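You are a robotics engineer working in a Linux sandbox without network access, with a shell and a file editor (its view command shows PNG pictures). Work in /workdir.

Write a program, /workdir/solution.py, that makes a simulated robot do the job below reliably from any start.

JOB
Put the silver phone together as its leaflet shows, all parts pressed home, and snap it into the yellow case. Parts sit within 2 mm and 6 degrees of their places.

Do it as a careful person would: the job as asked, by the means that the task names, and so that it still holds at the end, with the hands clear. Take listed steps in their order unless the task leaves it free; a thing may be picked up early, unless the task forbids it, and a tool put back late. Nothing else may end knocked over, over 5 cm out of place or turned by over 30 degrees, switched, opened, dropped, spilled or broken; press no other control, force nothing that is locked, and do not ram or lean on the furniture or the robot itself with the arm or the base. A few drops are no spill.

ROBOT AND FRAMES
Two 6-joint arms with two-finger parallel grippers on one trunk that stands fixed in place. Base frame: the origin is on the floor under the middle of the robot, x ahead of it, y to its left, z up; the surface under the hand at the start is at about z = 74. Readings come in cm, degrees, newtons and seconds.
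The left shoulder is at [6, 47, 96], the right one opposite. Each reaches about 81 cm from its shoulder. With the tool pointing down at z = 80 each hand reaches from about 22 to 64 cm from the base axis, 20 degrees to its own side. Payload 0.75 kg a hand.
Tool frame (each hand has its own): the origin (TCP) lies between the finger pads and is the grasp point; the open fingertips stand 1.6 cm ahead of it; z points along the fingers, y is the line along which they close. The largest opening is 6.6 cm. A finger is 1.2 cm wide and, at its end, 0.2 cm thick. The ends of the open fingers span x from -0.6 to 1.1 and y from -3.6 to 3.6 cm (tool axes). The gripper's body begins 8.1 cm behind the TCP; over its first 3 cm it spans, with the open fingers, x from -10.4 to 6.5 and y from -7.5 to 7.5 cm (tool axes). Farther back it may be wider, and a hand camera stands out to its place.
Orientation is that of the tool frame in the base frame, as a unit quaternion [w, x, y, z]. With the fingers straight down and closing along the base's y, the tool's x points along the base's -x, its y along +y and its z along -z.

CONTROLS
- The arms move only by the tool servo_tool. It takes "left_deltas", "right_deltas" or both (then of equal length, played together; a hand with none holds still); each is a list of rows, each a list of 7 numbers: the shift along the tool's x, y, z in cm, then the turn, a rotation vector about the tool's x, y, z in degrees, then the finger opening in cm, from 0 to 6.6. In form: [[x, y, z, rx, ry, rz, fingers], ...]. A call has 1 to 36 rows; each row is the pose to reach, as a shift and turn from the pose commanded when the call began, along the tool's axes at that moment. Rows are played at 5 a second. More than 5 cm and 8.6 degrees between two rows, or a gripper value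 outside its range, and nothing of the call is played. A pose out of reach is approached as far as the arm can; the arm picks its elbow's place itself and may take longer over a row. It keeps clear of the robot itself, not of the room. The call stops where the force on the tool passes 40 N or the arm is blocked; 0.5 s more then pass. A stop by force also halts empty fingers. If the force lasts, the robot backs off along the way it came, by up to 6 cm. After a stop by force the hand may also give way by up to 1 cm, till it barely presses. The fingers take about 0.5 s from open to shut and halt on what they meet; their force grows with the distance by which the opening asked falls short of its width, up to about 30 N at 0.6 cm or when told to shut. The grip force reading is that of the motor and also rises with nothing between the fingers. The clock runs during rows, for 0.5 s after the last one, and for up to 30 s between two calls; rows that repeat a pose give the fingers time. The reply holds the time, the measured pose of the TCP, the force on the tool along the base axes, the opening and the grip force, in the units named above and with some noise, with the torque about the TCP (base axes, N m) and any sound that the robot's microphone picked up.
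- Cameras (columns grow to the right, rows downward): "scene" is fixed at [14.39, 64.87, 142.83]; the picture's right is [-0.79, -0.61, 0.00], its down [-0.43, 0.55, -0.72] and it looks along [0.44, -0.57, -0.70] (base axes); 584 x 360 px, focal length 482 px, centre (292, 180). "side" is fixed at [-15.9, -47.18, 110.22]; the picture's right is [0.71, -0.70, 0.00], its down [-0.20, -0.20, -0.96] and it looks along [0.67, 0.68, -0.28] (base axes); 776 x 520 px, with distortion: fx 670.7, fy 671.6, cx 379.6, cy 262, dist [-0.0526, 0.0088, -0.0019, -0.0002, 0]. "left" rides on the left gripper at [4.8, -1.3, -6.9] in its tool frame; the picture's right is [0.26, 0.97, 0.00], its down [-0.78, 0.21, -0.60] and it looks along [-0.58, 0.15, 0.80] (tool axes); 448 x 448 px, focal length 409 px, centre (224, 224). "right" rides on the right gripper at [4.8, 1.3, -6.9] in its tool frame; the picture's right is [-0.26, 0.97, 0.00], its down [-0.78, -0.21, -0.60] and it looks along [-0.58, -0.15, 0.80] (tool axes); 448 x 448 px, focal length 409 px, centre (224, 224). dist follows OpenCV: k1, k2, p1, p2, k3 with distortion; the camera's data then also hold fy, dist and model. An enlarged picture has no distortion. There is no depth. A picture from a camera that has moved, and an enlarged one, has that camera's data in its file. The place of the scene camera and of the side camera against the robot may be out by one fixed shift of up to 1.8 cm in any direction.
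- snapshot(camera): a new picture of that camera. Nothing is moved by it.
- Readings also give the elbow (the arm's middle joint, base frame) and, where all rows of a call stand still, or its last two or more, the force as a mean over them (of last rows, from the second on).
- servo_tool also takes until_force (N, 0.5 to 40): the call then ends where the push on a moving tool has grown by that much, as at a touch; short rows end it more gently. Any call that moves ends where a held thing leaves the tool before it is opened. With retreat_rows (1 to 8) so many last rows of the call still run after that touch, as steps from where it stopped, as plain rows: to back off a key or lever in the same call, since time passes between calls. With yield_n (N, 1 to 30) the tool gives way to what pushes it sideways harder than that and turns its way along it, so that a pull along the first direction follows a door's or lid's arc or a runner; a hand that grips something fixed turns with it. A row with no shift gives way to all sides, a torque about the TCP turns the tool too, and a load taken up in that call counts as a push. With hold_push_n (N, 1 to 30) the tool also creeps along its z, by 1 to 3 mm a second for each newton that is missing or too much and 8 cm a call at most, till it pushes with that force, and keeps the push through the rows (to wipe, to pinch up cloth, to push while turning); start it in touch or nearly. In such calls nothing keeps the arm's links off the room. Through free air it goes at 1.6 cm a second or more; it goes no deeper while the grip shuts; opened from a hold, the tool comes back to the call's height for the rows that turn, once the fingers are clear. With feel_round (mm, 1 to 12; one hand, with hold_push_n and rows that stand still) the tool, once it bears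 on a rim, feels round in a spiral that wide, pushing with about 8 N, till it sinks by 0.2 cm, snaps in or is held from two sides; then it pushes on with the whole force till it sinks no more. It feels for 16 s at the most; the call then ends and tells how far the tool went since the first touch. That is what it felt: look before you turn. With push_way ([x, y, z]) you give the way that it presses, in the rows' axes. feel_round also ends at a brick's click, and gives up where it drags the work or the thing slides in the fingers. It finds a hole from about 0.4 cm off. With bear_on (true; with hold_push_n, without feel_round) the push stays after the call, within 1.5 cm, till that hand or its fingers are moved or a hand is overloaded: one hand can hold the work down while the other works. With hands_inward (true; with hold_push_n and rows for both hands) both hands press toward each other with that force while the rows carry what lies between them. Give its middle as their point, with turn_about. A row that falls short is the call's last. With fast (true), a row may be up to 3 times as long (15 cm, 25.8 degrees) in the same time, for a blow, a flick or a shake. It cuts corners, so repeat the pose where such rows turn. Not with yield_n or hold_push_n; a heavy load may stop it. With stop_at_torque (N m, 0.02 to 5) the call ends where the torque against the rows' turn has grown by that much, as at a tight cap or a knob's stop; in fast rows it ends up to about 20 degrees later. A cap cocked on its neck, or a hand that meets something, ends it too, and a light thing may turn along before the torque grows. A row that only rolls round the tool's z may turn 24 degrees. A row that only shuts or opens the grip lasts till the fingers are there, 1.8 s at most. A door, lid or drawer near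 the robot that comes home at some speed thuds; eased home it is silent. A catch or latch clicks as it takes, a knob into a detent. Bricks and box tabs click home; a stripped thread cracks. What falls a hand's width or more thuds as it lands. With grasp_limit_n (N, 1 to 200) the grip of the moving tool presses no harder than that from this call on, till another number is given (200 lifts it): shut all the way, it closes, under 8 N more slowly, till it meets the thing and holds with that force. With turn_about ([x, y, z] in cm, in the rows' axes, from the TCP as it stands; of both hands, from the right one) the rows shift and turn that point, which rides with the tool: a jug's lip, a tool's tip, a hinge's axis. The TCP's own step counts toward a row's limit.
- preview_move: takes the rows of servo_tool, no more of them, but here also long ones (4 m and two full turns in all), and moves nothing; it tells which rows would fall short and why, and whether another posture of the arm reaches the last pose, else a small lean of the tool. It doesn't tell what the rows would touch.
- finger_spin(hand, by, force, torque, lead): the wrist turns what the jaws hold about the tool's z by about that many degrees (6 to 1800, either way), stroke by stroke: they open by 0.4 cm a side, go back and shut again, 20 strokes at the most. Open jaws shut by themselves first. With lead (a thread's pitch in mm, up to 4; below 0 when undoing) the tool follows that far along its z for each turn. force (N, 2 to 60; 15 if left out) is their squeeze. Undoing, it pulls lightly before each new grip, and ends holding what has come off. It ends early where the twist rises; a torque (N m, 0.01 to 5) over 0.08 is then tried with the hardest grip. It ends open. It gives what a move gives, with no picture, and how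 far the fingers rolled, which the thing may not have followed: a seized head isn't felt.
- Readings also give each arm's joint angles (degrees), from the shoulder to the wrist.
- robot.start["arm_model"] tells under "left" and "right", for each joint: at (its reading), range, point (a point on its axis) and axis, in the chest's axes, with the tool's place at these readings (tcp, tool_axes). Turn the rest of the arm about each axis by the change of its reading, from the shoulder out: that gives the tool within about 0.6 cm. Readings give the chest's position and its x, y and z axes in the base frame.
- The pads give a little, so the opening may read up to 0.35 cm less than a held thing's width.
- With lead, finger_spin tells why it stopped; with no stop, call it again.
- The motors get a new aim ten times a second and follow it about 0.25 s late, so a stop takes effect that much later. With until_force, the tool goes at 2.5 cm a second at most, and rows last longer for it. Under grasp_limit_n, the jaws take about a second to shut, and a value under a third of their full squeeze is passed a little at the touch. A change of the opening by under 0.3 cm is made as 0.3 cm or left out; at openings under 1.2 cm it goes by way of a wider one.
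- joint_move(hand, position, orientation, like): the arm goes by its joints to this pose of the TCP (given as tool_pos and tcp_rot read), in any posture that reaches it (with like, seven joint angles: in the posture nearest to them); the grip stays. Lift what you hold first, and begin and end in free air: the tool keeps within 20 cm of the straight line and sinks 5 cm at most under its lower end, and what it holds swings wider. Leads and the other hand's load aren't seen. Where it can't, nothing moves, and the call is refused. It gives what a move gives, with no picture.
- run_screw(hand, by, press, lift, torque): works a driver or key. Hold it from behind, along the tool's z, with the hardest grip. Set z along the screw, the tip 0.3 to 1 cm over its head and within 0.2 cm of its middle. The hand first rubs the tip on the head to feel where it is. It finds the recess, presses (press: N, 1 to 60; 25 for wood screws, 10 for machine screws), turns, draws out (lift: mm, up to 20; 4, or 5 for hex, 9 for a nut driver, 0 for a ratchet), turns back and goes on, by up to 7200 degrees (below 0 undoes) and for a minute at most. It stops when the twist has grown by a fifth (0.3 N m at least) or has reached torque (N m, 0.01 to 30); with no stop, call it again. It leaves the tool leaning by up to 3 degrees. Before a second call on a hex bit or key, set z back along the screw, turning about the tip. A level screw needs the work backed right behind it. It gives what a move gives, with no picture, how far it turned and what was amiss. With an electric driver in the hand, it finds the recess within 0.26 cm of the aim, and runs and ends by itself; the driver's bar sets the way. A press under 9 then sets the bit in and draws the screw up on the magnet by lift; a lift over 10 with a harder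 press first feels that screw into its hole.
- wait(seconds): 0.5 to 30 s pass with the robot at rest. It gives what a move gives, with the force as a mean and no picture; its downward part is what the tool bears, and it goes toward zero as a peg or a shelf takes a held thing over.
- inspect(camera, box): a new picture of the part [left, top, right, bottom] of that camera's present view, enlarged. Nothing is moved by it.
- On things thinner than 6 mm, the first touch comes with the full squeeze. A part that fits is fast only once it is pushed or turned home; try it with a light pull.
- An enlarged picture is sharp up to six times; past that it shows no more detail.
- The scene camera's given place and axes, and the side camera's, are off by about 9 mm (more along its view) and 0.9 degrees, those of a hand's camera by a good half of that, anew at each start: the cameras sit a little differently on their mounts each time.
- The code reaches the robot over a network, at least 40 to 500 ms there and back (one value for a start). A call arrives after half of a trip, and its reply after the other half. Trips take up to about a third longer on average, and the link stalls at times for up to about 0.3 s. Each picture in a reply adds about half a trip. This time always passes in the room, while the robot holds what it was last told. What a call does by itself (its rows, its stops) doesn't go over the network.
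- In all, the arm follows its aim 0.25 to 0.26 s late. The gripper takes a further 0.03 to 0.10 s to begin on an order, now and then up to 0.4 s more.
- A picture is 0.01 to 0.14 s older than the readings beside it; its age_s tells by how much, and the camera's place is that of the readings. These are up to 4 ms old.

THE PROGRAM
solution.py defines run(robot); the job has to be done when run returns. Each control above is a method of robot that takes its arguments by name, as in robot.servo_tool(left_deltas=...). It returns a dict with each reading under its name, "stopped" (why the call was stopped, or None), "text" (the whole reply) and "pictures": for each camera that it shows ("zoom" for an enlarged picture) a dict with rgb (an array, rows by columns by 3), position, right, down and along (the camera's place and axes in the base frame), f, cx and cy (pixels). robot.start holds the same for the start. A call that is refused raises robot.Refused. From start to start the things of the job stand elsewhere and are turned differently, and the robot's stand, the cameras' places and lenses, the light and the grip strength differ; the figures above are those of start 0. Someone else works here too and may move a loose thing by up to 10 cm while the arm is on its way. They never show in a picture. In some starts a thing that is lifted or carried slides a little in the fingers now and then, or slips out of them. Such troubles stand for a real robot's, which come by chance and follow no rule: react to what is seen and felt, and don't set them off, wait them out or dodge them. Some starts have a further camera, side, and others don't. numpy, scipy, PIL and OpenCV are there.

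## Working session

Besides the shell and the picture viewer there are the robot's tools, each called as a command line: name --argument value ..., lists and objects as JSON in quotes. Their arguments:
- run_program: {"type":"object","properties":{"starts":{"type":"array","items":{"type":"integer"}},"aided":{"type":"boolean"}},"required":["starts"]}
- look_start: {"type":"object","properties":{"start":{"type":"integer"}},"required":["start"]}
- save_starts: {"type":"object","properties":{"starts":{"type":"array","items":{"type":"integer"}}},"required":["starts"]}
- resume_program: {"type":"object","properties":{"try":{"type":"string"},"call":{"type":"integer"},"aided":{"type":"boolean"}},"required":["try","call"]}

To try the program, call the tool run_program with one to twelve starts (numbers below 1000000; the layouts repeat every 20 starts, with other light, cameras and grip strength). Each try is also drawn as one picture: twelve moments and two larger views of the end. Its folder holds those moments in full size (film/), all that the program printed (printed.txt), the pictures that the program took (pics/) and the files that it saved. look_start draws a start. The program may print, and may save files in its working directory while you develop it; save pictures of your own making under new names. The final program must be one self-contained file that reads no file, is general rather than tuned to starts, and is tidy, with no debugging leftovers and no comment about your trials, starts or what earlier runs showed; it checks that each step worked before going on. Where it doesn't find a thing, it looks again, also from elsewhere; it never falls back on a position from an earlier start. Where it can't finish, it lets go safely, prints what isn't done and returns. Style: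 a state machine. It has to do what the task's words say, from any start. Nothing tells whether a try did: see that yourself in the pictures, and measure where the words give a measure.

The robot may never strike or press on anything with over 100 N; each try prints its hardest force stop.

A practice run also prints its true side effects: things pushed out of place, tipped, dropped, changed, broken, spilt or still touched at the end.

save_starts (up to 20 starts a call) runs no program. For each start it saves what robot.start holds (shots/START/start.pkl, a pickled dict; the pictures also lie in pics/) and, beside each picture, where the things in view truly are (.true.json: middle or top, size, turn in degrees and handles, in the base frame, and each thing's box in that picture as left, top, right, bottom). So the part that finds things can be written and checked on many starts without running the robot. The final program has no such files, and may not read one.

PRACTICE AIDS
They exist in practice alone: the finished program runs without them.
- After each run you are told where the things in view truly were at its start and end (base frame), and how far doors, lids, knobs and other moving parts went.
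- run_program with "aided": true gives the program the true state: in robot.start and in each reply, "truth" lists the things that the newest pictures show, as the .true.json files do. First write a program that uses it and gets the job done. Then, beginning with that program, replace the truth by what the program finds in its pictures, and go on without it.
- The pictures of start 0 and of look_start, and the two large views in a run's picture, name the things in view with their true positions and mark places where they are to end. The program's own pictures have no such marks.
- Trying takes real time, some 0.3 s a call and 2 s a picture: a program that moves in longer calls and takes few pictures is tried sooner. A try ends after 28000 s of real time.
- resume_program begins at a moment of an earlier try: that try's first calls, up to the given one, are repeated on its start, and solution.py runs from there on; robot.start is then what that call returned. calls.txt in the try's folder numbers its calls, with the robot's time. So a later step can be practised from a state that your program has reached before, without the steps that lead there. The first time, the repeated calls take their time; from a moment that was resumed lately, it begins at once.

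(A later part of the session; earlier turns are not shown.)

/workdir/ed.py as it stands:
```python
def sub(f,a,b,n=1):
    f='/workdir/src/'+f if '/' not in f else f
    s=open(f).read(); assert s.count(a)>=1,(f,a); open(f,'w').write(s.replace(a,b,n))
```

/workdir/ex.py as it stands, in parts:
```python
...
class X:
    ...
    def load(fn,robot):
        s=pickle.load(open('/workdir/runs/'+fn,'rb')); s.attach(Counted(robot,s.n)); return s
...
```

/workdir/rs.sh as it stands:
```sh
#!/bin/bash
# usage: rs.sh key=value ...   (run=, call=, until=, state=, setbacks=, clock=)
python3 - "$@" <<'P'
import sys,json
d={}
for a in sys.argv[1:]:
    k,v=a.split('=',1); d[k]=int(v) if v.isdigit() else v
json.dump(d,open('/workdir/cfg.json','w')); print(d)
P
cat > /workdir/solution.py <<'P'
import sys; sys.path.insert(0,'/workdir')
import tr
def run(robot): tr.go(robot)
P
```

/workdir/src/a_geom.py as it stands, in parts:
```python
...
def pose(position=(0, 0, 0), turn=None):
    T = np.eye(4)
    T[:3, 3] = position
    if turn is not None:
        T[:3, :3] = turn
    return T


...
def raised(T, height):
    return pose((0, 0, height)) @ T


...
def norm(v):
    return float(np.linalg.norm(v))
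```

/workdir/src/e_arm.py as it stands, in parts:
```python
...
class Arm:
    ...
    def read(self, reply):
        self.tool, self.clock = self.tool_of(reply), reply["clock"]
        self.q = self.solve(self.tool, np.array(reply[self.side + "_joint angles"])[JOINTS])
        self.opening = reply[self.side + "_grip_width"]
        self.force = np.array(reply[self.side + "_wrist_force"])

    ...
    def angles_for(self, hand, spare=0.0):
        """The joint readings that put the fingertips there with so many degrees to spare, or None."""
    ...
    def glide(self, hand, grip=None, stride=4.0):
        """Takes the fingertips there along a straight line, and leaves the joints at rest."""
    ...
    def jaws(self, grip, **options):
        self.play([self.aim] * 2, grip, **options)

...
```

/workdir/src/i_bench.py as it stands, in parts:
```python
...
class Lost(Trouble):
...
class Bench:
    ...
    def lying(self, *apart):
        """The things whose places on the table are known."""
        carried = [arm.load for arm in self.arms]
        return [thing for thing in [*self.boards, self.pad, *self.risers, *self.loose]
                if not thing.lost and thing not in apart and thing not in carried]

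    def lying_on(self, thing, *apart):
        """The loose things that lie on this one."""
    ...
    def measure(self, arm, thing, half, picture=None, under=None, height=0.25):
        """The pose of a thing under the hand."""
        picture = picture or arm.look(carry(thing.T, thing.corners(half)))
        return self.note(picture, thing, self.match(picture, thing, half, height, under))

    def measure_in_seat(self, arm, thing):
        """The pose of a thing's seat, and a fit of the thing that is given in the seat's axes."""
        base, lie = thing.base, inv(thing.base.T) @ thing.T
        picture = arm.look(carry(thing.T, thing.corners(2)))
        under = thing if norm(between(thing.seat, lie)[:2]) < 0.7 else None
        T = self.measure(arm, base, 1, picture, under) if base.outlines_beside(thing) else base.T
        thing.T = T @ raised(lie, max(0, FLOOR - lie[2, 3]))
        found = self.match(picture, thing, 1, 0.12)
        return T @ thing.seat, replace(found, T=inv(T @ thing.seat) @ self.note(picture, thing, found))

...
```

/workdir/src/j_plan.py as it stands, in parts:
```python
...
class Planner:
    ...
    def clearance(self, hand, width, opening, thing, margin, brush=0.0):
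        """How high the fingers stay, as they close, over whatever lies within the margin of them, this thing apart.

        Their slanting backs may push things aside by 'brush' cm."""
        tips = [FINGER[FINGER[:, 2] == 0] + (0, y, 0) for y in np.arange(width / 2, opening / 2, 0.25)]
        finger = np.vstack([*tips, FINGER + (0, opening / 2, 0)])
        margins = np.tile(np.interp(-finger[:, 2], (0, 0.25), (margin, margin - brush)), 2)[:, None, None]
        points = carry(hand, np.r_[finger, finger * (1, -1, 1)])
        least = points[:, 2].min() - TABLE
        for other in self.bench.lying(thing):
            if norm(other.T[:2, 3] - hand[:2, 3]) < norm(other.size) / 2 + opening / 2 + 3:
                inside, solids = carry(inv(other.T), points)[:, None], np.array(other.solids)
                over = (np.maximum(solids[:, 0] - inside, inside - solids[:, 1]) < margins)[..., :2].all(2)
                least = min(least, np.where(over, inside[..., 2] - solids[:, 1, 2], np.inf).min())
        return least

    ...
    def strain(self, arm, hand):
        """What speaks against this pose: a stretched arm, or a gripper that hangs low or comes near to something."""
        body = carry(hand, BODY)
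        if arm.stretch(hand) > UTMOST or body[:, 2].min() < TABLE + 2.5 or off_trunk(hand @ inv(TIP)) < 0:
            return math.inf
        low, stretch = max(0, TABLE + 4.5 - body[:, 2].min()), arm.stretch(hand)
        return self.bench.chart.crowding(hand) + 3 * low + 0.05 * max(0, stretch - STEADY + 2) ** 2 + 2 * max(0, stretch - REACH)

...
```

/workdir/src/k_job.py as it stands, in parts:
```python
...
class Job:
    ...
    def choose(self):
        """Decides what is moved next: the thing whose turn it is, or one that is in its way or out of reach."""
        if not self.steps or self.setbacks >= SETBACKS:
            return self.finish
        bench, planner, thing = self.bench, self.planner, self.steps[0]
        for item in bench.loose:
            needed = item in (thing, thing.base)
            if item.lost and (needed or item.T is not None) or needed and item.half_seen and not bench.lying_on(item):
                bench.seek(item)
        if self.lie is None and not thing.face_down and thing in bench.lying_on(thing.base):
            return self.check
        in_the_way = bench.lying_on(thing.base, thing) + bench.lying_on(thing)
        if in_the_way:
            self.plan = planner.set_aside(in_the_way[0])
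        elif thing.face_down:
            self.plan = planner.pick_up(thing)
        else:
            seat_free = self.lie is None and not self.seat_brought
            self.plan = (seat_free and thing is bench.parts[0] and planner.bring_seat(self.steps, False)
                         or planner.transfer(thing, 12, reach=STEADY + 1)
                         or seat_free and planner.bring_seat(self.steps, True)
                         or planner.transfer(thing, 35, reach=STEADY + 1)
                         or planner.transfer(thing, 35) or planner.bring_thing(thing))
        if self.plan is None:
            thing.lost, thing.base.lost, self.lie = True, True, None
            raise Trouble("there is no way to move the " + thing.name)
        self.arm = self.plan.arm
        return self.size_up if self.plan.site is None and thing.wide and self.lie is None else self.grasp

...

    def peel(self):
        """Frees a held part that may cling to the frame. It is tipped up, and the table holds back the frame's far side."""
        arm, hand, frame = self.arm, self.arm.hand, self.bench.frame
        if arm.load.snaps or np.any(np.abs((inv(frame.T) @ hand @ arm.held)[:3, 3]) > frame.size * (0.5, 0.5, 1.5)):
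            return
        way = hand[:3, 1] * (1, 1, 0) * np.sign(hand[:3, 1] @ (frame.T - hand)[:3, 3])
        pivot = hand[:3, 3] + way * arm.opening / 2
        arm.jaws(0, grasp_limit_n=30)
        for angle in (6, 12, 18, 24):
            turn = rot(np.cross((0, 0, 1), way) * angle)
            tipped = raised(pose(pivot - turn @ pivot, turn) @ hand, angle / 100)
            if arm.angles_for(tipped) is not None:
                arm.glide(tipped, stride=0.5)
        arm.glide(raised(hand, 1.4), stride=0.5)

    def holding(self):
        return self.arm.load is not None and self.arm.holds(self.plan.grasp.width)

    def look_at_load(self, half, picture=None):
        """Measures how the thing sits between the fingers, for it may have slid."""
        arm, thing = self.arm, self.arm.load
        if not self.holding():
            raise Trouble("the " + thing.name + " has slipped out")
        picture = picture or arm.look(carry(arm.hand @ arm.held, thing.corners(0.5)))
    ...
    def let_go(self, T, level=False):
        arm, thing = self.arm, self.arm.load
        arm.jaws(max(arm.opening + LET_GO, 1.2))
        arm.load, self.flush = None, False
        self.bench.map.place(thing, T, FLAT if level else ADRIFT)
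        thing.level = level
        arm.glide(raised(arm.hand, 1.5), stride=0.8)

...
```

```bash
cd /workdir && python3 - <<'E'
from ed import sub
s=open('src/k_job.py').read()
a=s.index('    def peel(self):'); b=s.index('    def holding(self):')
s=s[:a]+'''    def peel(self):
        """Frees a held part that may cling to the frame. It is tipped up, and the table holds back the frame's far side."""
        arm, hand, frame = self.arm, self.arm.hand, self.bench.frame
        if arm.load.snaps or np.any(np.abs((inv(frame.T) @ hand @ arm.held)[:3, 3]) > frame.size * (0.5, 0.5, 1.5)):
            return
        way = hand[:3, 1] * (1, 1, 0) * np.sign(hand[:3, 1] @ (frame.T - hand)[:3, 3])
        pivot = hand[:3, 3] + way * arm.opening / 2
        arm.jaws(0, grasp_limit_n=30)
        for most in (30, 42, 42):
            for angle in np.linspace(0, most, 4)[1:]:
                turn = rot(np.cross((0, 0, 1), way) * angle)
                tipped = raised(pose(pivot - turn @ pivot, turn) @ hand, angle / 100)
                if self.planner.strain(arm, tipped) < math.inf and arm.angles_for(tipped) is not None:
                    arm.glide(tipped, stride=0.5)
            arm.glide(raised(arm.hand, 0.8), stride=0.5)
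            arm.glide(raised(hand, 1.5), stride=0.5)
            if self.bench.still_lies(arm, frame):
                return
            arm.glide(raised(hand, 0.15), stride=0.5)
        self.let_go(arm.hand @ arm.held)
        raise Lost(frame)

'''+s[b:]
open('src/k_job.py','w').write(s)
sub('i_bench.py','''    def measure_in_seat(self''','''    def still_lies(self, arm, thing):
        """Whether the thing is where it lay, and hasn't come up with the hand's load."""
        try:
            return self.measure(arm, thing, 1.5)[2, 3] < TABLE + 0.3
        except Lost:
            thing.lost = False
            return False

    def measure_in_seat(self''')
sub('k_job.py','''        in_the_way = bench.lying_on(thing.base, thing) + bench.lying_on(thing)
''','''        in_the_way = bench.lying_on(thing.base, thing) + bench.lying_on(thing)
        in_the_way += [thing.base for other in bench.lying(thing.base) if thing.base in bench.lying_on(other)]
''')
sub('j_plan.py','''            if norm(other.T[:2, 3] - hand[:2, 3]) < norm(other.size) / 2 + opening / 2 + 3:
''','''            beneath = other in self.bench.risers and norm(other.T[:2, 3] - thing.T[:2, 3]) < 0.5
            if not beneath and norm(other.T[:2, 3] - hand[:2, 3]) < norm(other.size) / 2 + opening / 2 + 3:
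''')
E
cat src/f_map.py; ls runs/071_start82/ck_36* ; ./rs.sh run=071_start82 call=363 until=battery setbacks=4
```

```text
# ---------------------------------------------------------------- where things lie, and how the arms err

ARM_DOUBT = np.array([1.5, 1, 1, 3, 3, 3, 0.1, 0.1, 0.1, 0.5, 0.5, 0.7, 0.5, 0.5, 0.2])
PLAY = np.array([0.07, 0.07, 0.07, 0.15, 0.15, 0.15])       # what a calibrated hand may still be out by
SIZE_DOUBT = 0.0006     # by how much a thing may look too large, in radians


class Map:
    """A Kalman filter over the errors of both arms and the poses of the things."""

    def __init__(self, arms, things):
        self.arms, self.things = arms, things
        self.slot = {arm: np.arange(15) + 15 * k for k, arm in enumerate(arms)}
        self.slot.update({thing: np.arange(6) + 15 * len(arms) + 6 * k for k, thing in enumerate(things)})
        self.doubt = np.diag(np.r_[np.tile(ARM_DOUBT, len(arms)), np.ones(6 * len(things))] ** 2)

    def place(self, thing, T, spread):
        i = self.slot[thing]
        self.doubt[i], self.doubt[:, i] = 0, 0
        self.doubt[i, i] = np.square(spread)
        thing.T = T

    def loosen(self, item, spread):
        i = self.slot[item]
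        self.doubt[i, i] += np.square(spread)

    def predict(self, arm, q, thing):
        """The thing in the camera's axes, its change with the filter's state, and the covariance of the hand's play."""
        hand = arm.hand_at(q)
        T = inv(hand @ arm.mount) @ thing.T
        H = np.zeros((6, len(self.doubt)))
        H[:, self.slot[thing]] = np.eye(6)
        H[:, self.slot[arm]] = np.transpose([between(T, inv(arm.hand_at(q, arm.errors + step) @ arm.mount) @ thing.T)
                                             for step in 0.01 * np.eye(15)]) / 0.01
        G = H[:, self.slot[arm][6:12]]
        return T, H, G @ np.diag(PLAY ** 2) @ G.T

    def spread(self, arm, q, thing):
        T, H, play = self.predict(arm, q, thing)
        return np.sqrt(np.diag(H @ self.doubt @ H.T + play))

    def learn(self, arm, q, thing, found):
        """Takes in a fit of the thing in a picture from these joint angles."""
        info, pull = found.info / 6, found.pull / 6
        total = np.zeros(len(self.doubt))
        for _ in range(3):
            T, H, play = self.predict(arm, q, thing)
            ray = np.r_[inv(T)[:3, 3], 0, 0, 0]
            play += np.outer(ray, ray) * (SIZE_DOUBT * norm(ray) / thing.size.max()) ** 2
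            gain = self.doubt @ H.T @ np.linalg.inv(np.eye(6) + info @ (H @ self.doubt @ H.T + play))
            step = gain @ (info @ (between(T, found.T) + H @ total) + pull) - total
            total += step
            for item in self.arms:
                item.errors = item.errors + step[self.slot[item]]
            for item in self.things:
                if item.T is not None:
                    item.T = nudge(item.T, step[self.slot[item]])
        self.doubt -= gain @ info @ H @ self.doubt
        self.doubt = (self.doubt + self.doubt.T) / 2
runs/071_start82/ck_363.pkl
{'run': '071_start82', 'call': 363, 'until': 'battery', 'setbacks': 4}
```

resume_program --try "071_start82" --call 363 --aided true

```text
start 82: the program ran to its end; ended at 879 s after 198 calls; force stops 0; side effects: none; picture: runs/072_start82/film.png
truly, at the start (base frame, cm): yellow phone case middle [37.8, -0.3, 74.4], turned -79.0 degrees; earpiece speaker middle [22.9, 24.0, 75.5], turned 23.0 degrees; square loudspeaker middle [26.9, -23.8, 75.5], turned -79.0 degrees; vibration motor middle [29.1, -28.9, 75.5], turned 13.0 degrees; silver phone frame middle [27.9, -0.6, 74.3], turned -94.0 degrees; green logic board middle [34.4, 17.5, 75.4], turned -67.0 degrees; steel shield lid middle [33.5, 23.1, 75.4], turned -53.0 degrees; camera module middle [31.2, 27.5, 75.5], turned -76.0 degrees; blue charging board middle [24.8, -18.8, 75.5], turned -59.0 degrees; slim red battery middle [40.8, 2.6, 75.0], turned -69.0 degrees; black touch screen middle [34.8, -20.4, 75.4], turned -70.0 degrees; square parts board middle [28.9, 20.6, 74.6], turned -67.0 degrees; white touch screen middle [48.4, -58.8, 75.4], turned -87.0 degrees; square parts board middle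 [31.5, -21.8, 74.6], turned -67.0 degrees; smartphone leaflet middle [62.3, -4.1, 87.3], turned -104.0 degrees; open red phone middle [40.2, -58.8, 75.6], turned -93.0 degrees
truly, at the end (base frame, cm): yellow phone case middle [37.8, -0.3, 74.4], turned -79.0 degrees; earpiece speaker middle [25.9, 0.5, 74.3], turned -67.0 degrees; square loudspeaker middle [32.5, -8.0, 74.3], turned 113.0 degrees; vibration motor middle [29.4, -9.3, 74.3], turned -67.0 degrees; silver phone frame middle [29.0, -3.8, 74.3], turned -67.0 degrees; green logic board middle [27.9, -1.1, 74.3], turned -67.0 degrees; steel shield lid middle [27.8, -1.2, 74.5], turned -67.0 degrees; camera module middle [28.2, 1.4, 74.3], turned -66.0 degrees; blue charging board middle [30.8, -8.7, 74.3], turned -66.0 degrees; slim red battery middle [40.8, 2.6, 75.0], turned -69.0 degrees; black touch screen middle [34.8, -20.4, 75.4], turned -70.0 degrees; square parts board middle [31.5, -21.8, 74.6], turned -67.0 degrees; square parts board middle [28.9, 20.6, 74.6], turned -67.0 degrees; smartphone leaflet middle [62.3, -4.1, 87.3], turned -104.0 degrees; green plug middle [37.1, 47.1, 74.5], turned -90.0 degrees; green lead middle [25.9, 50.5, 74.2]
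Not yet in its seat: vibration motor
[411] grasp motor: Setback: the phone isn't where it was
Not yet in its seat: vibration motor
Not yet in its seat: vibration motor
Pressed home: vibration motor
Pressed home: loudspeaker
stopped by cfg
calls 561 pics 40 clock 879
```

```bash
cd /workdir && cut -c1-200 runs/072_start82/log.txt | head -90
```

```text
[363] t=566 SET_RIGHT motor
[363] t=566 CHOOSE motor
  plan motor right turn 0 at [-0.3  -0.    0.16] lean 12 room 0.3 bite 0.25 cost 3.47 seat cpu 0.2
[363] t=566 GRASP motor
  [366] see frame s0.94 v0.28 (28.95,-3.40,74.03) yaw -73.5 tilt 0.1 moved [ 0.03  0.04  0.02  0.06  0.01 -0.1 ] true [29.6, -3.8] z[74.0, 74.6] yaw -74.0 tilt 0
  [368] see frame s0.96 v0.26 (28.92,-3.42,74.00) yaw -73.4 tilt 0.1 moved [ 0.02 -0.03 -0.01  0.02 -0.04 -0.  ] true [29.6, -3.8] z[74.0, 74.6] yaw -74.0 tilt 0
  [384] ease 15 calls [-0.02  0.05 -0.16 -0.14] -> [ 0.02 -0.   -0.02  0.33] 0.05482192567042432
  [386] ease 2 calls [ 0.02 -0.   -0.52  0.33] -> [ 0.04  0.01 -0.03  0.07] -0.027006387262204612
  [387] follow frame s0.96 v0.20 [ 0.02 -0.    0.01  0.14 -0.03 -0.09]
  [389] clasp right width 1.17 opening 1.09 force 7.7
  measure failed frame 0.29 0.26 true [29.1, -3.8] z[73.9, 77.0] yaw -69.0 tilt 16
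  measure failed frame 0.27 0.28 true [29.0, -3.9] z[73.9, 77.2] yaw -68.0 tilt 17
  measure failed frame 0.26 0.27 true [28.9, -3.9] z[73.9, 77.2] yaw -67.0 tilt 18
  TROUBLE the phone isn't where it was
[411] t=638 BACK_OFF motor
[412] t=640 CHOOSE motor
  [416] see frame s0.90 v1.00 (28.40,-3.30,74.06) yaw -66.5 tilt 0.4 moved [-0.25 -0.48  0.05 -0.32 -0.2   6.91] true [29.1, -3.7] z[74.0, 74.6] yaw -67.0 tilt 0
  plan motor right turn 0 at [-0.3  -0.    0.16] lean 12 room 0.3 bite 0.25 cost 3.47 seat cpu 1.3
[416] t=645 CHECK motor
  [418] see frame s0.96 v0.35 (28.50,-3.30,73.93) yaw -66.5 tilt 0.3 moved [ 0.04  0.07 -0.07  0.35 -0.14 -0.06] true [29.1, -3.7] z[74.0, 74.6] yaw -67.0 tilt 0
  [418] see motor s0.97 v1.00 (28.92,-8.88,74.46) yaw -69.3 tilt 16.6 moved [ -0.15   0.1   -0.2  -11.59  -4.07   2.45] true [29.6, -9.2] z[74.2, 75.1] yaw -68.0 tilt 18
  [421] see frame s0.95 v0.20 (28.51,-3.25,73.98) yaw -66.5 tilt 0.1 moved [-0.03  0.05 -0.02 -0.13 -0.05  0.  ] true [29.1, -3.7] z[74.0, 74.6] yaw -67.0 tilt 0
  [421] see motor s0.65 v1.00 (28.98,-8.82,74.56) yaw -69.0 tilt 18.8 moved [ 0.01 -0.01  0.13 -1.07 -2.05  0.08] true [29.6, -9.2] z[74.2, 75.1] yaw -68.0 tilt 18
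  FUSED [  0.1   -0.08   0.42 -13.69  -9.74  -2.67] [  0.11  -0.02   0.47 -14.46 -11.81  -2.46] => [  0.1   -0.06   0.37 -12.99  -9.5   -2.79] true [29.6, -9.2] z[74.2, 75.1] yaw -68.0 tilt 18
  LIE motor [  0.1   -0.06   0.37 -12.99  -9.5   -2.79] true tilt 18
[421] t=658 SET_RIGHT motor
  plan motor right turn 0 at [-0.3  -0.    0.16] lean 12 room 0.3 bite 0.25 cost 3.47 seat cpu 0.0
[421] t=658 CHOOSE motor
  plan motor right turn 90 at [ 0.   -0.    0.13] lean -12 room 1.4 bite 0.29 cost 2.23 seat cpu 0.2
[421] t=658 GRASP motor
  [424] see frame s0.97 v0.37 (28.46,-3.31,73.97) yaw -66.5 tilt 0.1 moved [ 0.03 -0.06 -0.03  0.05 -0.06 -0.02] true [29.1, -3.7] z[74.0, 74.6] yaw -67.0 tilt 0
  [426] see frame s0.95 v0.34 (28.48,-3.30,73.97) yaw -66.5 tilt 0.1 moved [ 0.01  0.01 -0.03  0.08 -0.1  -0.  ] true [29.1, -3.7] z[74.0, 74.6] yaw -67.0 tilt 0
  [426] ease 0 calls [ 0.02  0.07  0.03 -0.11] -> [ 0.02  0.07  0.03 -0.11] 0.029221929497893484
  [433] ease 6 calls [-0.02 -0.07 -0.14 -0.14] -> [-0.03 -0.04 -0.03  0.17] 0.11861494789650351
  [434] follow frame s0.94 v0.35 [-0.    0.02 -0.02 -0.02 -0.06 -0.05]
  [436] clasp right width 1.60 opening 1.53 force 9.4
  [443] see frame s0.98 v0.23 (28.56,-3.30,73.98) yaw -65.9 tilt 0.1 moved [ 0.04  0.08 -0.02 -0.04 -0.12  0.66] true [29.2, -3.7] z[74.0, 74.6] yaw -66.0 tilt 0
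  [446] held s1.00 v0.76 moved [ 0.01 -0.02 -0.04 -1.54 -0.24  0.31] opening 1.5 (28.81,-8.96,77.87) yaw -69.2 tilt 17.8 true [29.5, -9.3] z[77.6, 78.5] yaw -68.0 tilt 18
[446] t=696 LOWER motor
  [448] see frame s0.91 v0.56 (28.54,-3.31,74.02) yaw -65.8 tilt 0.2 moved [ 0.01 -0.    0.02 -0.17  0.14  0.15] true [29.2, -3.7] z[74.0, 74.6] yaw -66.0 tilt 0
  [450] held s0.90 v0.76 moved [ 0.    0.01 -0.    0.34 -0.04 -0.22] opening 1.5 (29.05,-8.87,77.45) yaw -65.9 tilt 0.2 true [29.6, -9.2] z[77.5, 77.9] yaw -66.0 tilt 0
  [453] held s0.95 v0.76 moved [ 0.01  0.01 -0.01  0.1  -0.4  -0.22] opening 1.5 (29.12,-8.86,74.67) yaw -66.3 tilt 0.5 true [29.7, -9.2] z[74.7, 75.1] yaw -66.0 tilt 1
  [453] follow frame s0.89 v0.19 [ 0.01  0.02 -0.03  0.08 -0.15 -0.02]
  [454] ease 1 calls [-0.03  0.09 -0.07 -0.44] -> [-0.01  0.02  0.02  0.12] 0.023332762330312562
[456] t=707 CHECK motor
  [459] see frame s0.96 v0.36 (28.63,-3.30,73.97) yaw -65.8 tilt 0.3 moved [ 0.02  0.08 -0.03  0.32 -0.08 -0.01] true [29.2, -3.7] z[74.0, 74.6] yaw -66.0 tilt 0
  [459] see motor s0.97 v1.00 (29.08,-8.78,74.26) yaw -65.5 tilt 9.6 moved [-0.01 -0.09  0.04 -9.79  0.63  0.25] true [29.7, -9.2] z[74.1, 74.7] yaw -66.0 tilt 10
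  [462] see frame s0.94 v0.26 (28.60,-3.31,74.01) yaw -65.9 tilt 0.1 moved [ 0.02  0.01  0.01  0.06 -0.04 -0.05] true [29.2, -3.7] z[74.0, 74.6] yaw -66.0 tilt 0
  [462] see motor s1.00 v1.00 (29.05,-8.83,74.21) yaw -65.6 tilt 12.2 moved [ 0.02 -0.03 -0.08 -2.53 -0.9  -0.12] true [29.7, -9.2] z[74.1, 74.7] yaw -66.0 tilt 10
  FUSED [ 0.   -0.07  0.19 -9.87  0.62  0.29] [  0.03  -0.09   0.08 -12.23  -0.36   0.25] => [  0.01  -0.06   0.15 -10.55   0.45   0.12] true [29.7, -9.2] z[74.1, 74.7] yaw -66.0 tilt 10
  LIE motor [  0.01  -0.06   0.15 -10.55   0.45   0.12] true tilt 10
[462] t=717 SET_RIGHT motor
  plan motor right turn 0 at [-0.3   2.17  0.18] lean 0 room 0.2 bite 0.25 cost 4.39 seat cpu 0.1
[462] t=717 GRASP motor
  [464] see frame s0.90 v0.34 (28.58,-3.30,74.00) yaw -65.9 tilt 0.2 moved [-0.02 -0.02  0.   -0.1  -0.19  0.01] true [29.2, -3.7] z[74.0, 74.6] yaw -66.0 tilt 0
  [466] see frame s0.91 v0.35 (28.58,-3.29,74.04) yaw -65.9 tilt 0.1 moved [-0.01  0.    0.04  0.   -0.02 -0.04] true [29.2, -3.7] z[74.0, 74.6] yaw -66.0 tilt 0
  [471] ease 4 calls [-0.1  -0.1  -0.31  0.1 ] -> [-0.01  0.01  0.01 -0.01] 0.09522422280444687
  [481] ease 10 calls [-0.01  0.01 -0.49 -0.01] -> [-0.02  0.01 -0.    0.05] 0.07797605316103784
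  [482] follow frame s0.90 v0.33 [ 0.01  0.01 -0.01  0.05  0.03 -0.12]
[482] t=744 SLIDE motor
[486] t=754 CHECK motor
  [489] see frame s0.92 v0.24 (28.45,-3.33,74.02) yaw -66.7 tilt 0.1 moved [-0.02 -0.14  0.02 -0.05  0.08 -0.79] true [29.1, -3.7] z[74.0, 74.6] yaw -67.0 tilt 0
  [489] see motor s1.00 v1.00 (28.90,-8.80,74.23) yaw -66.7 tilt 9.7 moved [ 0.01  0.02  0.01 -9.64  0.44  0.14] true [29.5, -9.2] z[74.1, 74.7] yaw -67.0 tilt 11
  [492] see frame s0.84 v0.28 (28.43,-3.32,73.94) yaw -66.5 tilt 0.5 moved [-0.02 -0.04 -0.06  0.04 -0.47  0.09] true [29.1, -3.7] z[74.0, 74.6] yaw -67.0 tilt 0
  [492] see motor s1.00 v1.00 (28.87,-8.75,74.18) yaw -66.8 tilt 11.2 moved [-0.03  0.04 -0.03 -0.71  1.12  0.02] true [29.5, -9.2] z[74.1, 74.7] yaw -67.0 tilt 11
  FUSED [ 0.02  0.01  0.11 -9.59  0.47  0.02] [ -0.03   0.     0.09 -11.18   1.69  -0.18] => [  0.     0.     0.14 -11.74   0.88  -0.15] true [29.5, -9.2] z[74.1, 74.7] yaw -67.0 tilt 11
  LIE motor [  0.     0.     0.14 -11.74   0.88  -0.15] true tilt 11
[492] t=765 PRESS motor
  [495] ease 0 calls [-0.02  0.01 -0.18  0.05] -> [-0.02  0.01 -0.18  0.05] -0.17794143810066032
  [497] bear 14 [0.14 0.03 0.1 ] low 0.05 [ 0.5 -0.6 22. ]
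[498] t=776 CHECK motor
  [500] see frame s0.94 v0.41 (28.44,-3.40,73.99) yaw -66.9 tilt 0.5 moved [ 0.08 -0.03 -0.01  0.23 -0.34 -0.3 ] true [29.1, -3.8] z[74.0, 74.6] yaw -67.0 tilt 0
  [500] see motor s0.99 v1.00 (28.87,-8.83,74.15) yaw -66.7 tilt 11.2 moved [ -0.02   0.02  -0.01 -11.48   0.51   0.21] true [29.5, -9.2] z[74.1, 74.7] yaw -67.0 tilt 11
  [503] see frame s0.91 v0.27 (28.42,-3.38,74.01) yaw -66.7 tilt 0.2 moved [ 0.01 -0.02  0.01  0.22  0.07  0.11] true [29.1, -3.8] z[74.0, 74.6] yaw -67.0 tilt 0
  [503] see motor s0.92 v1.00 (28.87,-8.86,74.18) yaw -67.1 tilt 11.3 moved [ 0.02 -0.01  0.03 -0.09 -0.72 -0.61] true [29.5, -9.2] z[74.1, 74.7] yaw -67.0 tilt 11
  FUSED [ -0.02   0.02   0.02 -11.48   0.51   0.21] [  0.02   0.01   0.07 -11.54  -0.59  -0.39] => [  0.01   0.01   0.09 -11.66  -0.33  -0.04] true [29.5, -9.2] z[74.1, 74.7] yaw -67.0 tilt 11
  LIE motor [  0.01   0.01   0.09 -11.66  -0.33  -0.04] true tilt 11
[503] t=784 PRESS motor
  [506] ease 0 calls [-0.04  0.07 -0.07  0.06] -> [-0.04  0.07 -0.07  0.06] -0.06821098174177109
  [508] bear 22 [0.04 0.03 0.01] low 0.01 [ 1.1  1.3 26.3]
[509] t=795 CHECK motor
  [511] see frame s0.92 v0.24 (28.40,-3.38,74.02) yaw -66.9 tilt 0.1 moved [-0.01 -0.02  0.01 -0.11  0.   -0.13] true [29.1, -3.8] z[74.0, 74.6] yaw -67.0 tilt 0
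  [511] see motor s1.00 v1.00 (28.83,-8.86,74.15) yaw -66.9 tilt 3.0 moved [ 0.01  0.   -0.01 -2.88 -0.1  -0.  ] true [29.5, -9.2] z[74.1, 74.5] yaw -67.0 tilt 3
  [514] see frame s0.85 v0.28 (28.43,-3.37,73.94) yaw -66.7 tilt 0.4 moved [ 0.    0.03 -0.06  0.02 -0.38  0.11] true [29.1, -3.8] z[74.0, 74.6] yaw -67.0 tilt 0
  [514] see motor s0.96 v1.00 (28.86,-8.82,74.09) yaw -66.9 tilt 2.8 moved [-0.02  0.01 -0.04  0.2   0.66 -0.05] true [29.5, -9.2] z[74.1, 74.5] yaw -67.0 tilt 3
  FUSED [ 0.01  0.    0.02 -2.88 -0.1  -0.  ] [-0.01  0.   -0.   -2.83  0.56 -0.1 ] => [ 0.01  0.    0.03 -2.98  0.11 -0.03] true [29.5, -9.2] z[74.1, 74.5] yaw -67.0 tilt 3
  LIE motor [ 0.01  0.    0.03 -2.98  0.11 -0.03] true tilt 3
[514] t=805 NEXT_STEP motor
[514] t=805 CHOOSE speaker
  plan speaker right turn 0 at [-0.    0.    0.15] lean -12 room 1.4 bite 0.29 cost 1.07 seat cpu 0.1
```

```bash
cd /workdir && python3 - <<'E'
from ed import sub
sub('k_job.py','for most in (30, 42, 42):','for most in (30, 42):')
E
./rs.sh setbacks=14
```

```text
{'setbacks': 14}
```

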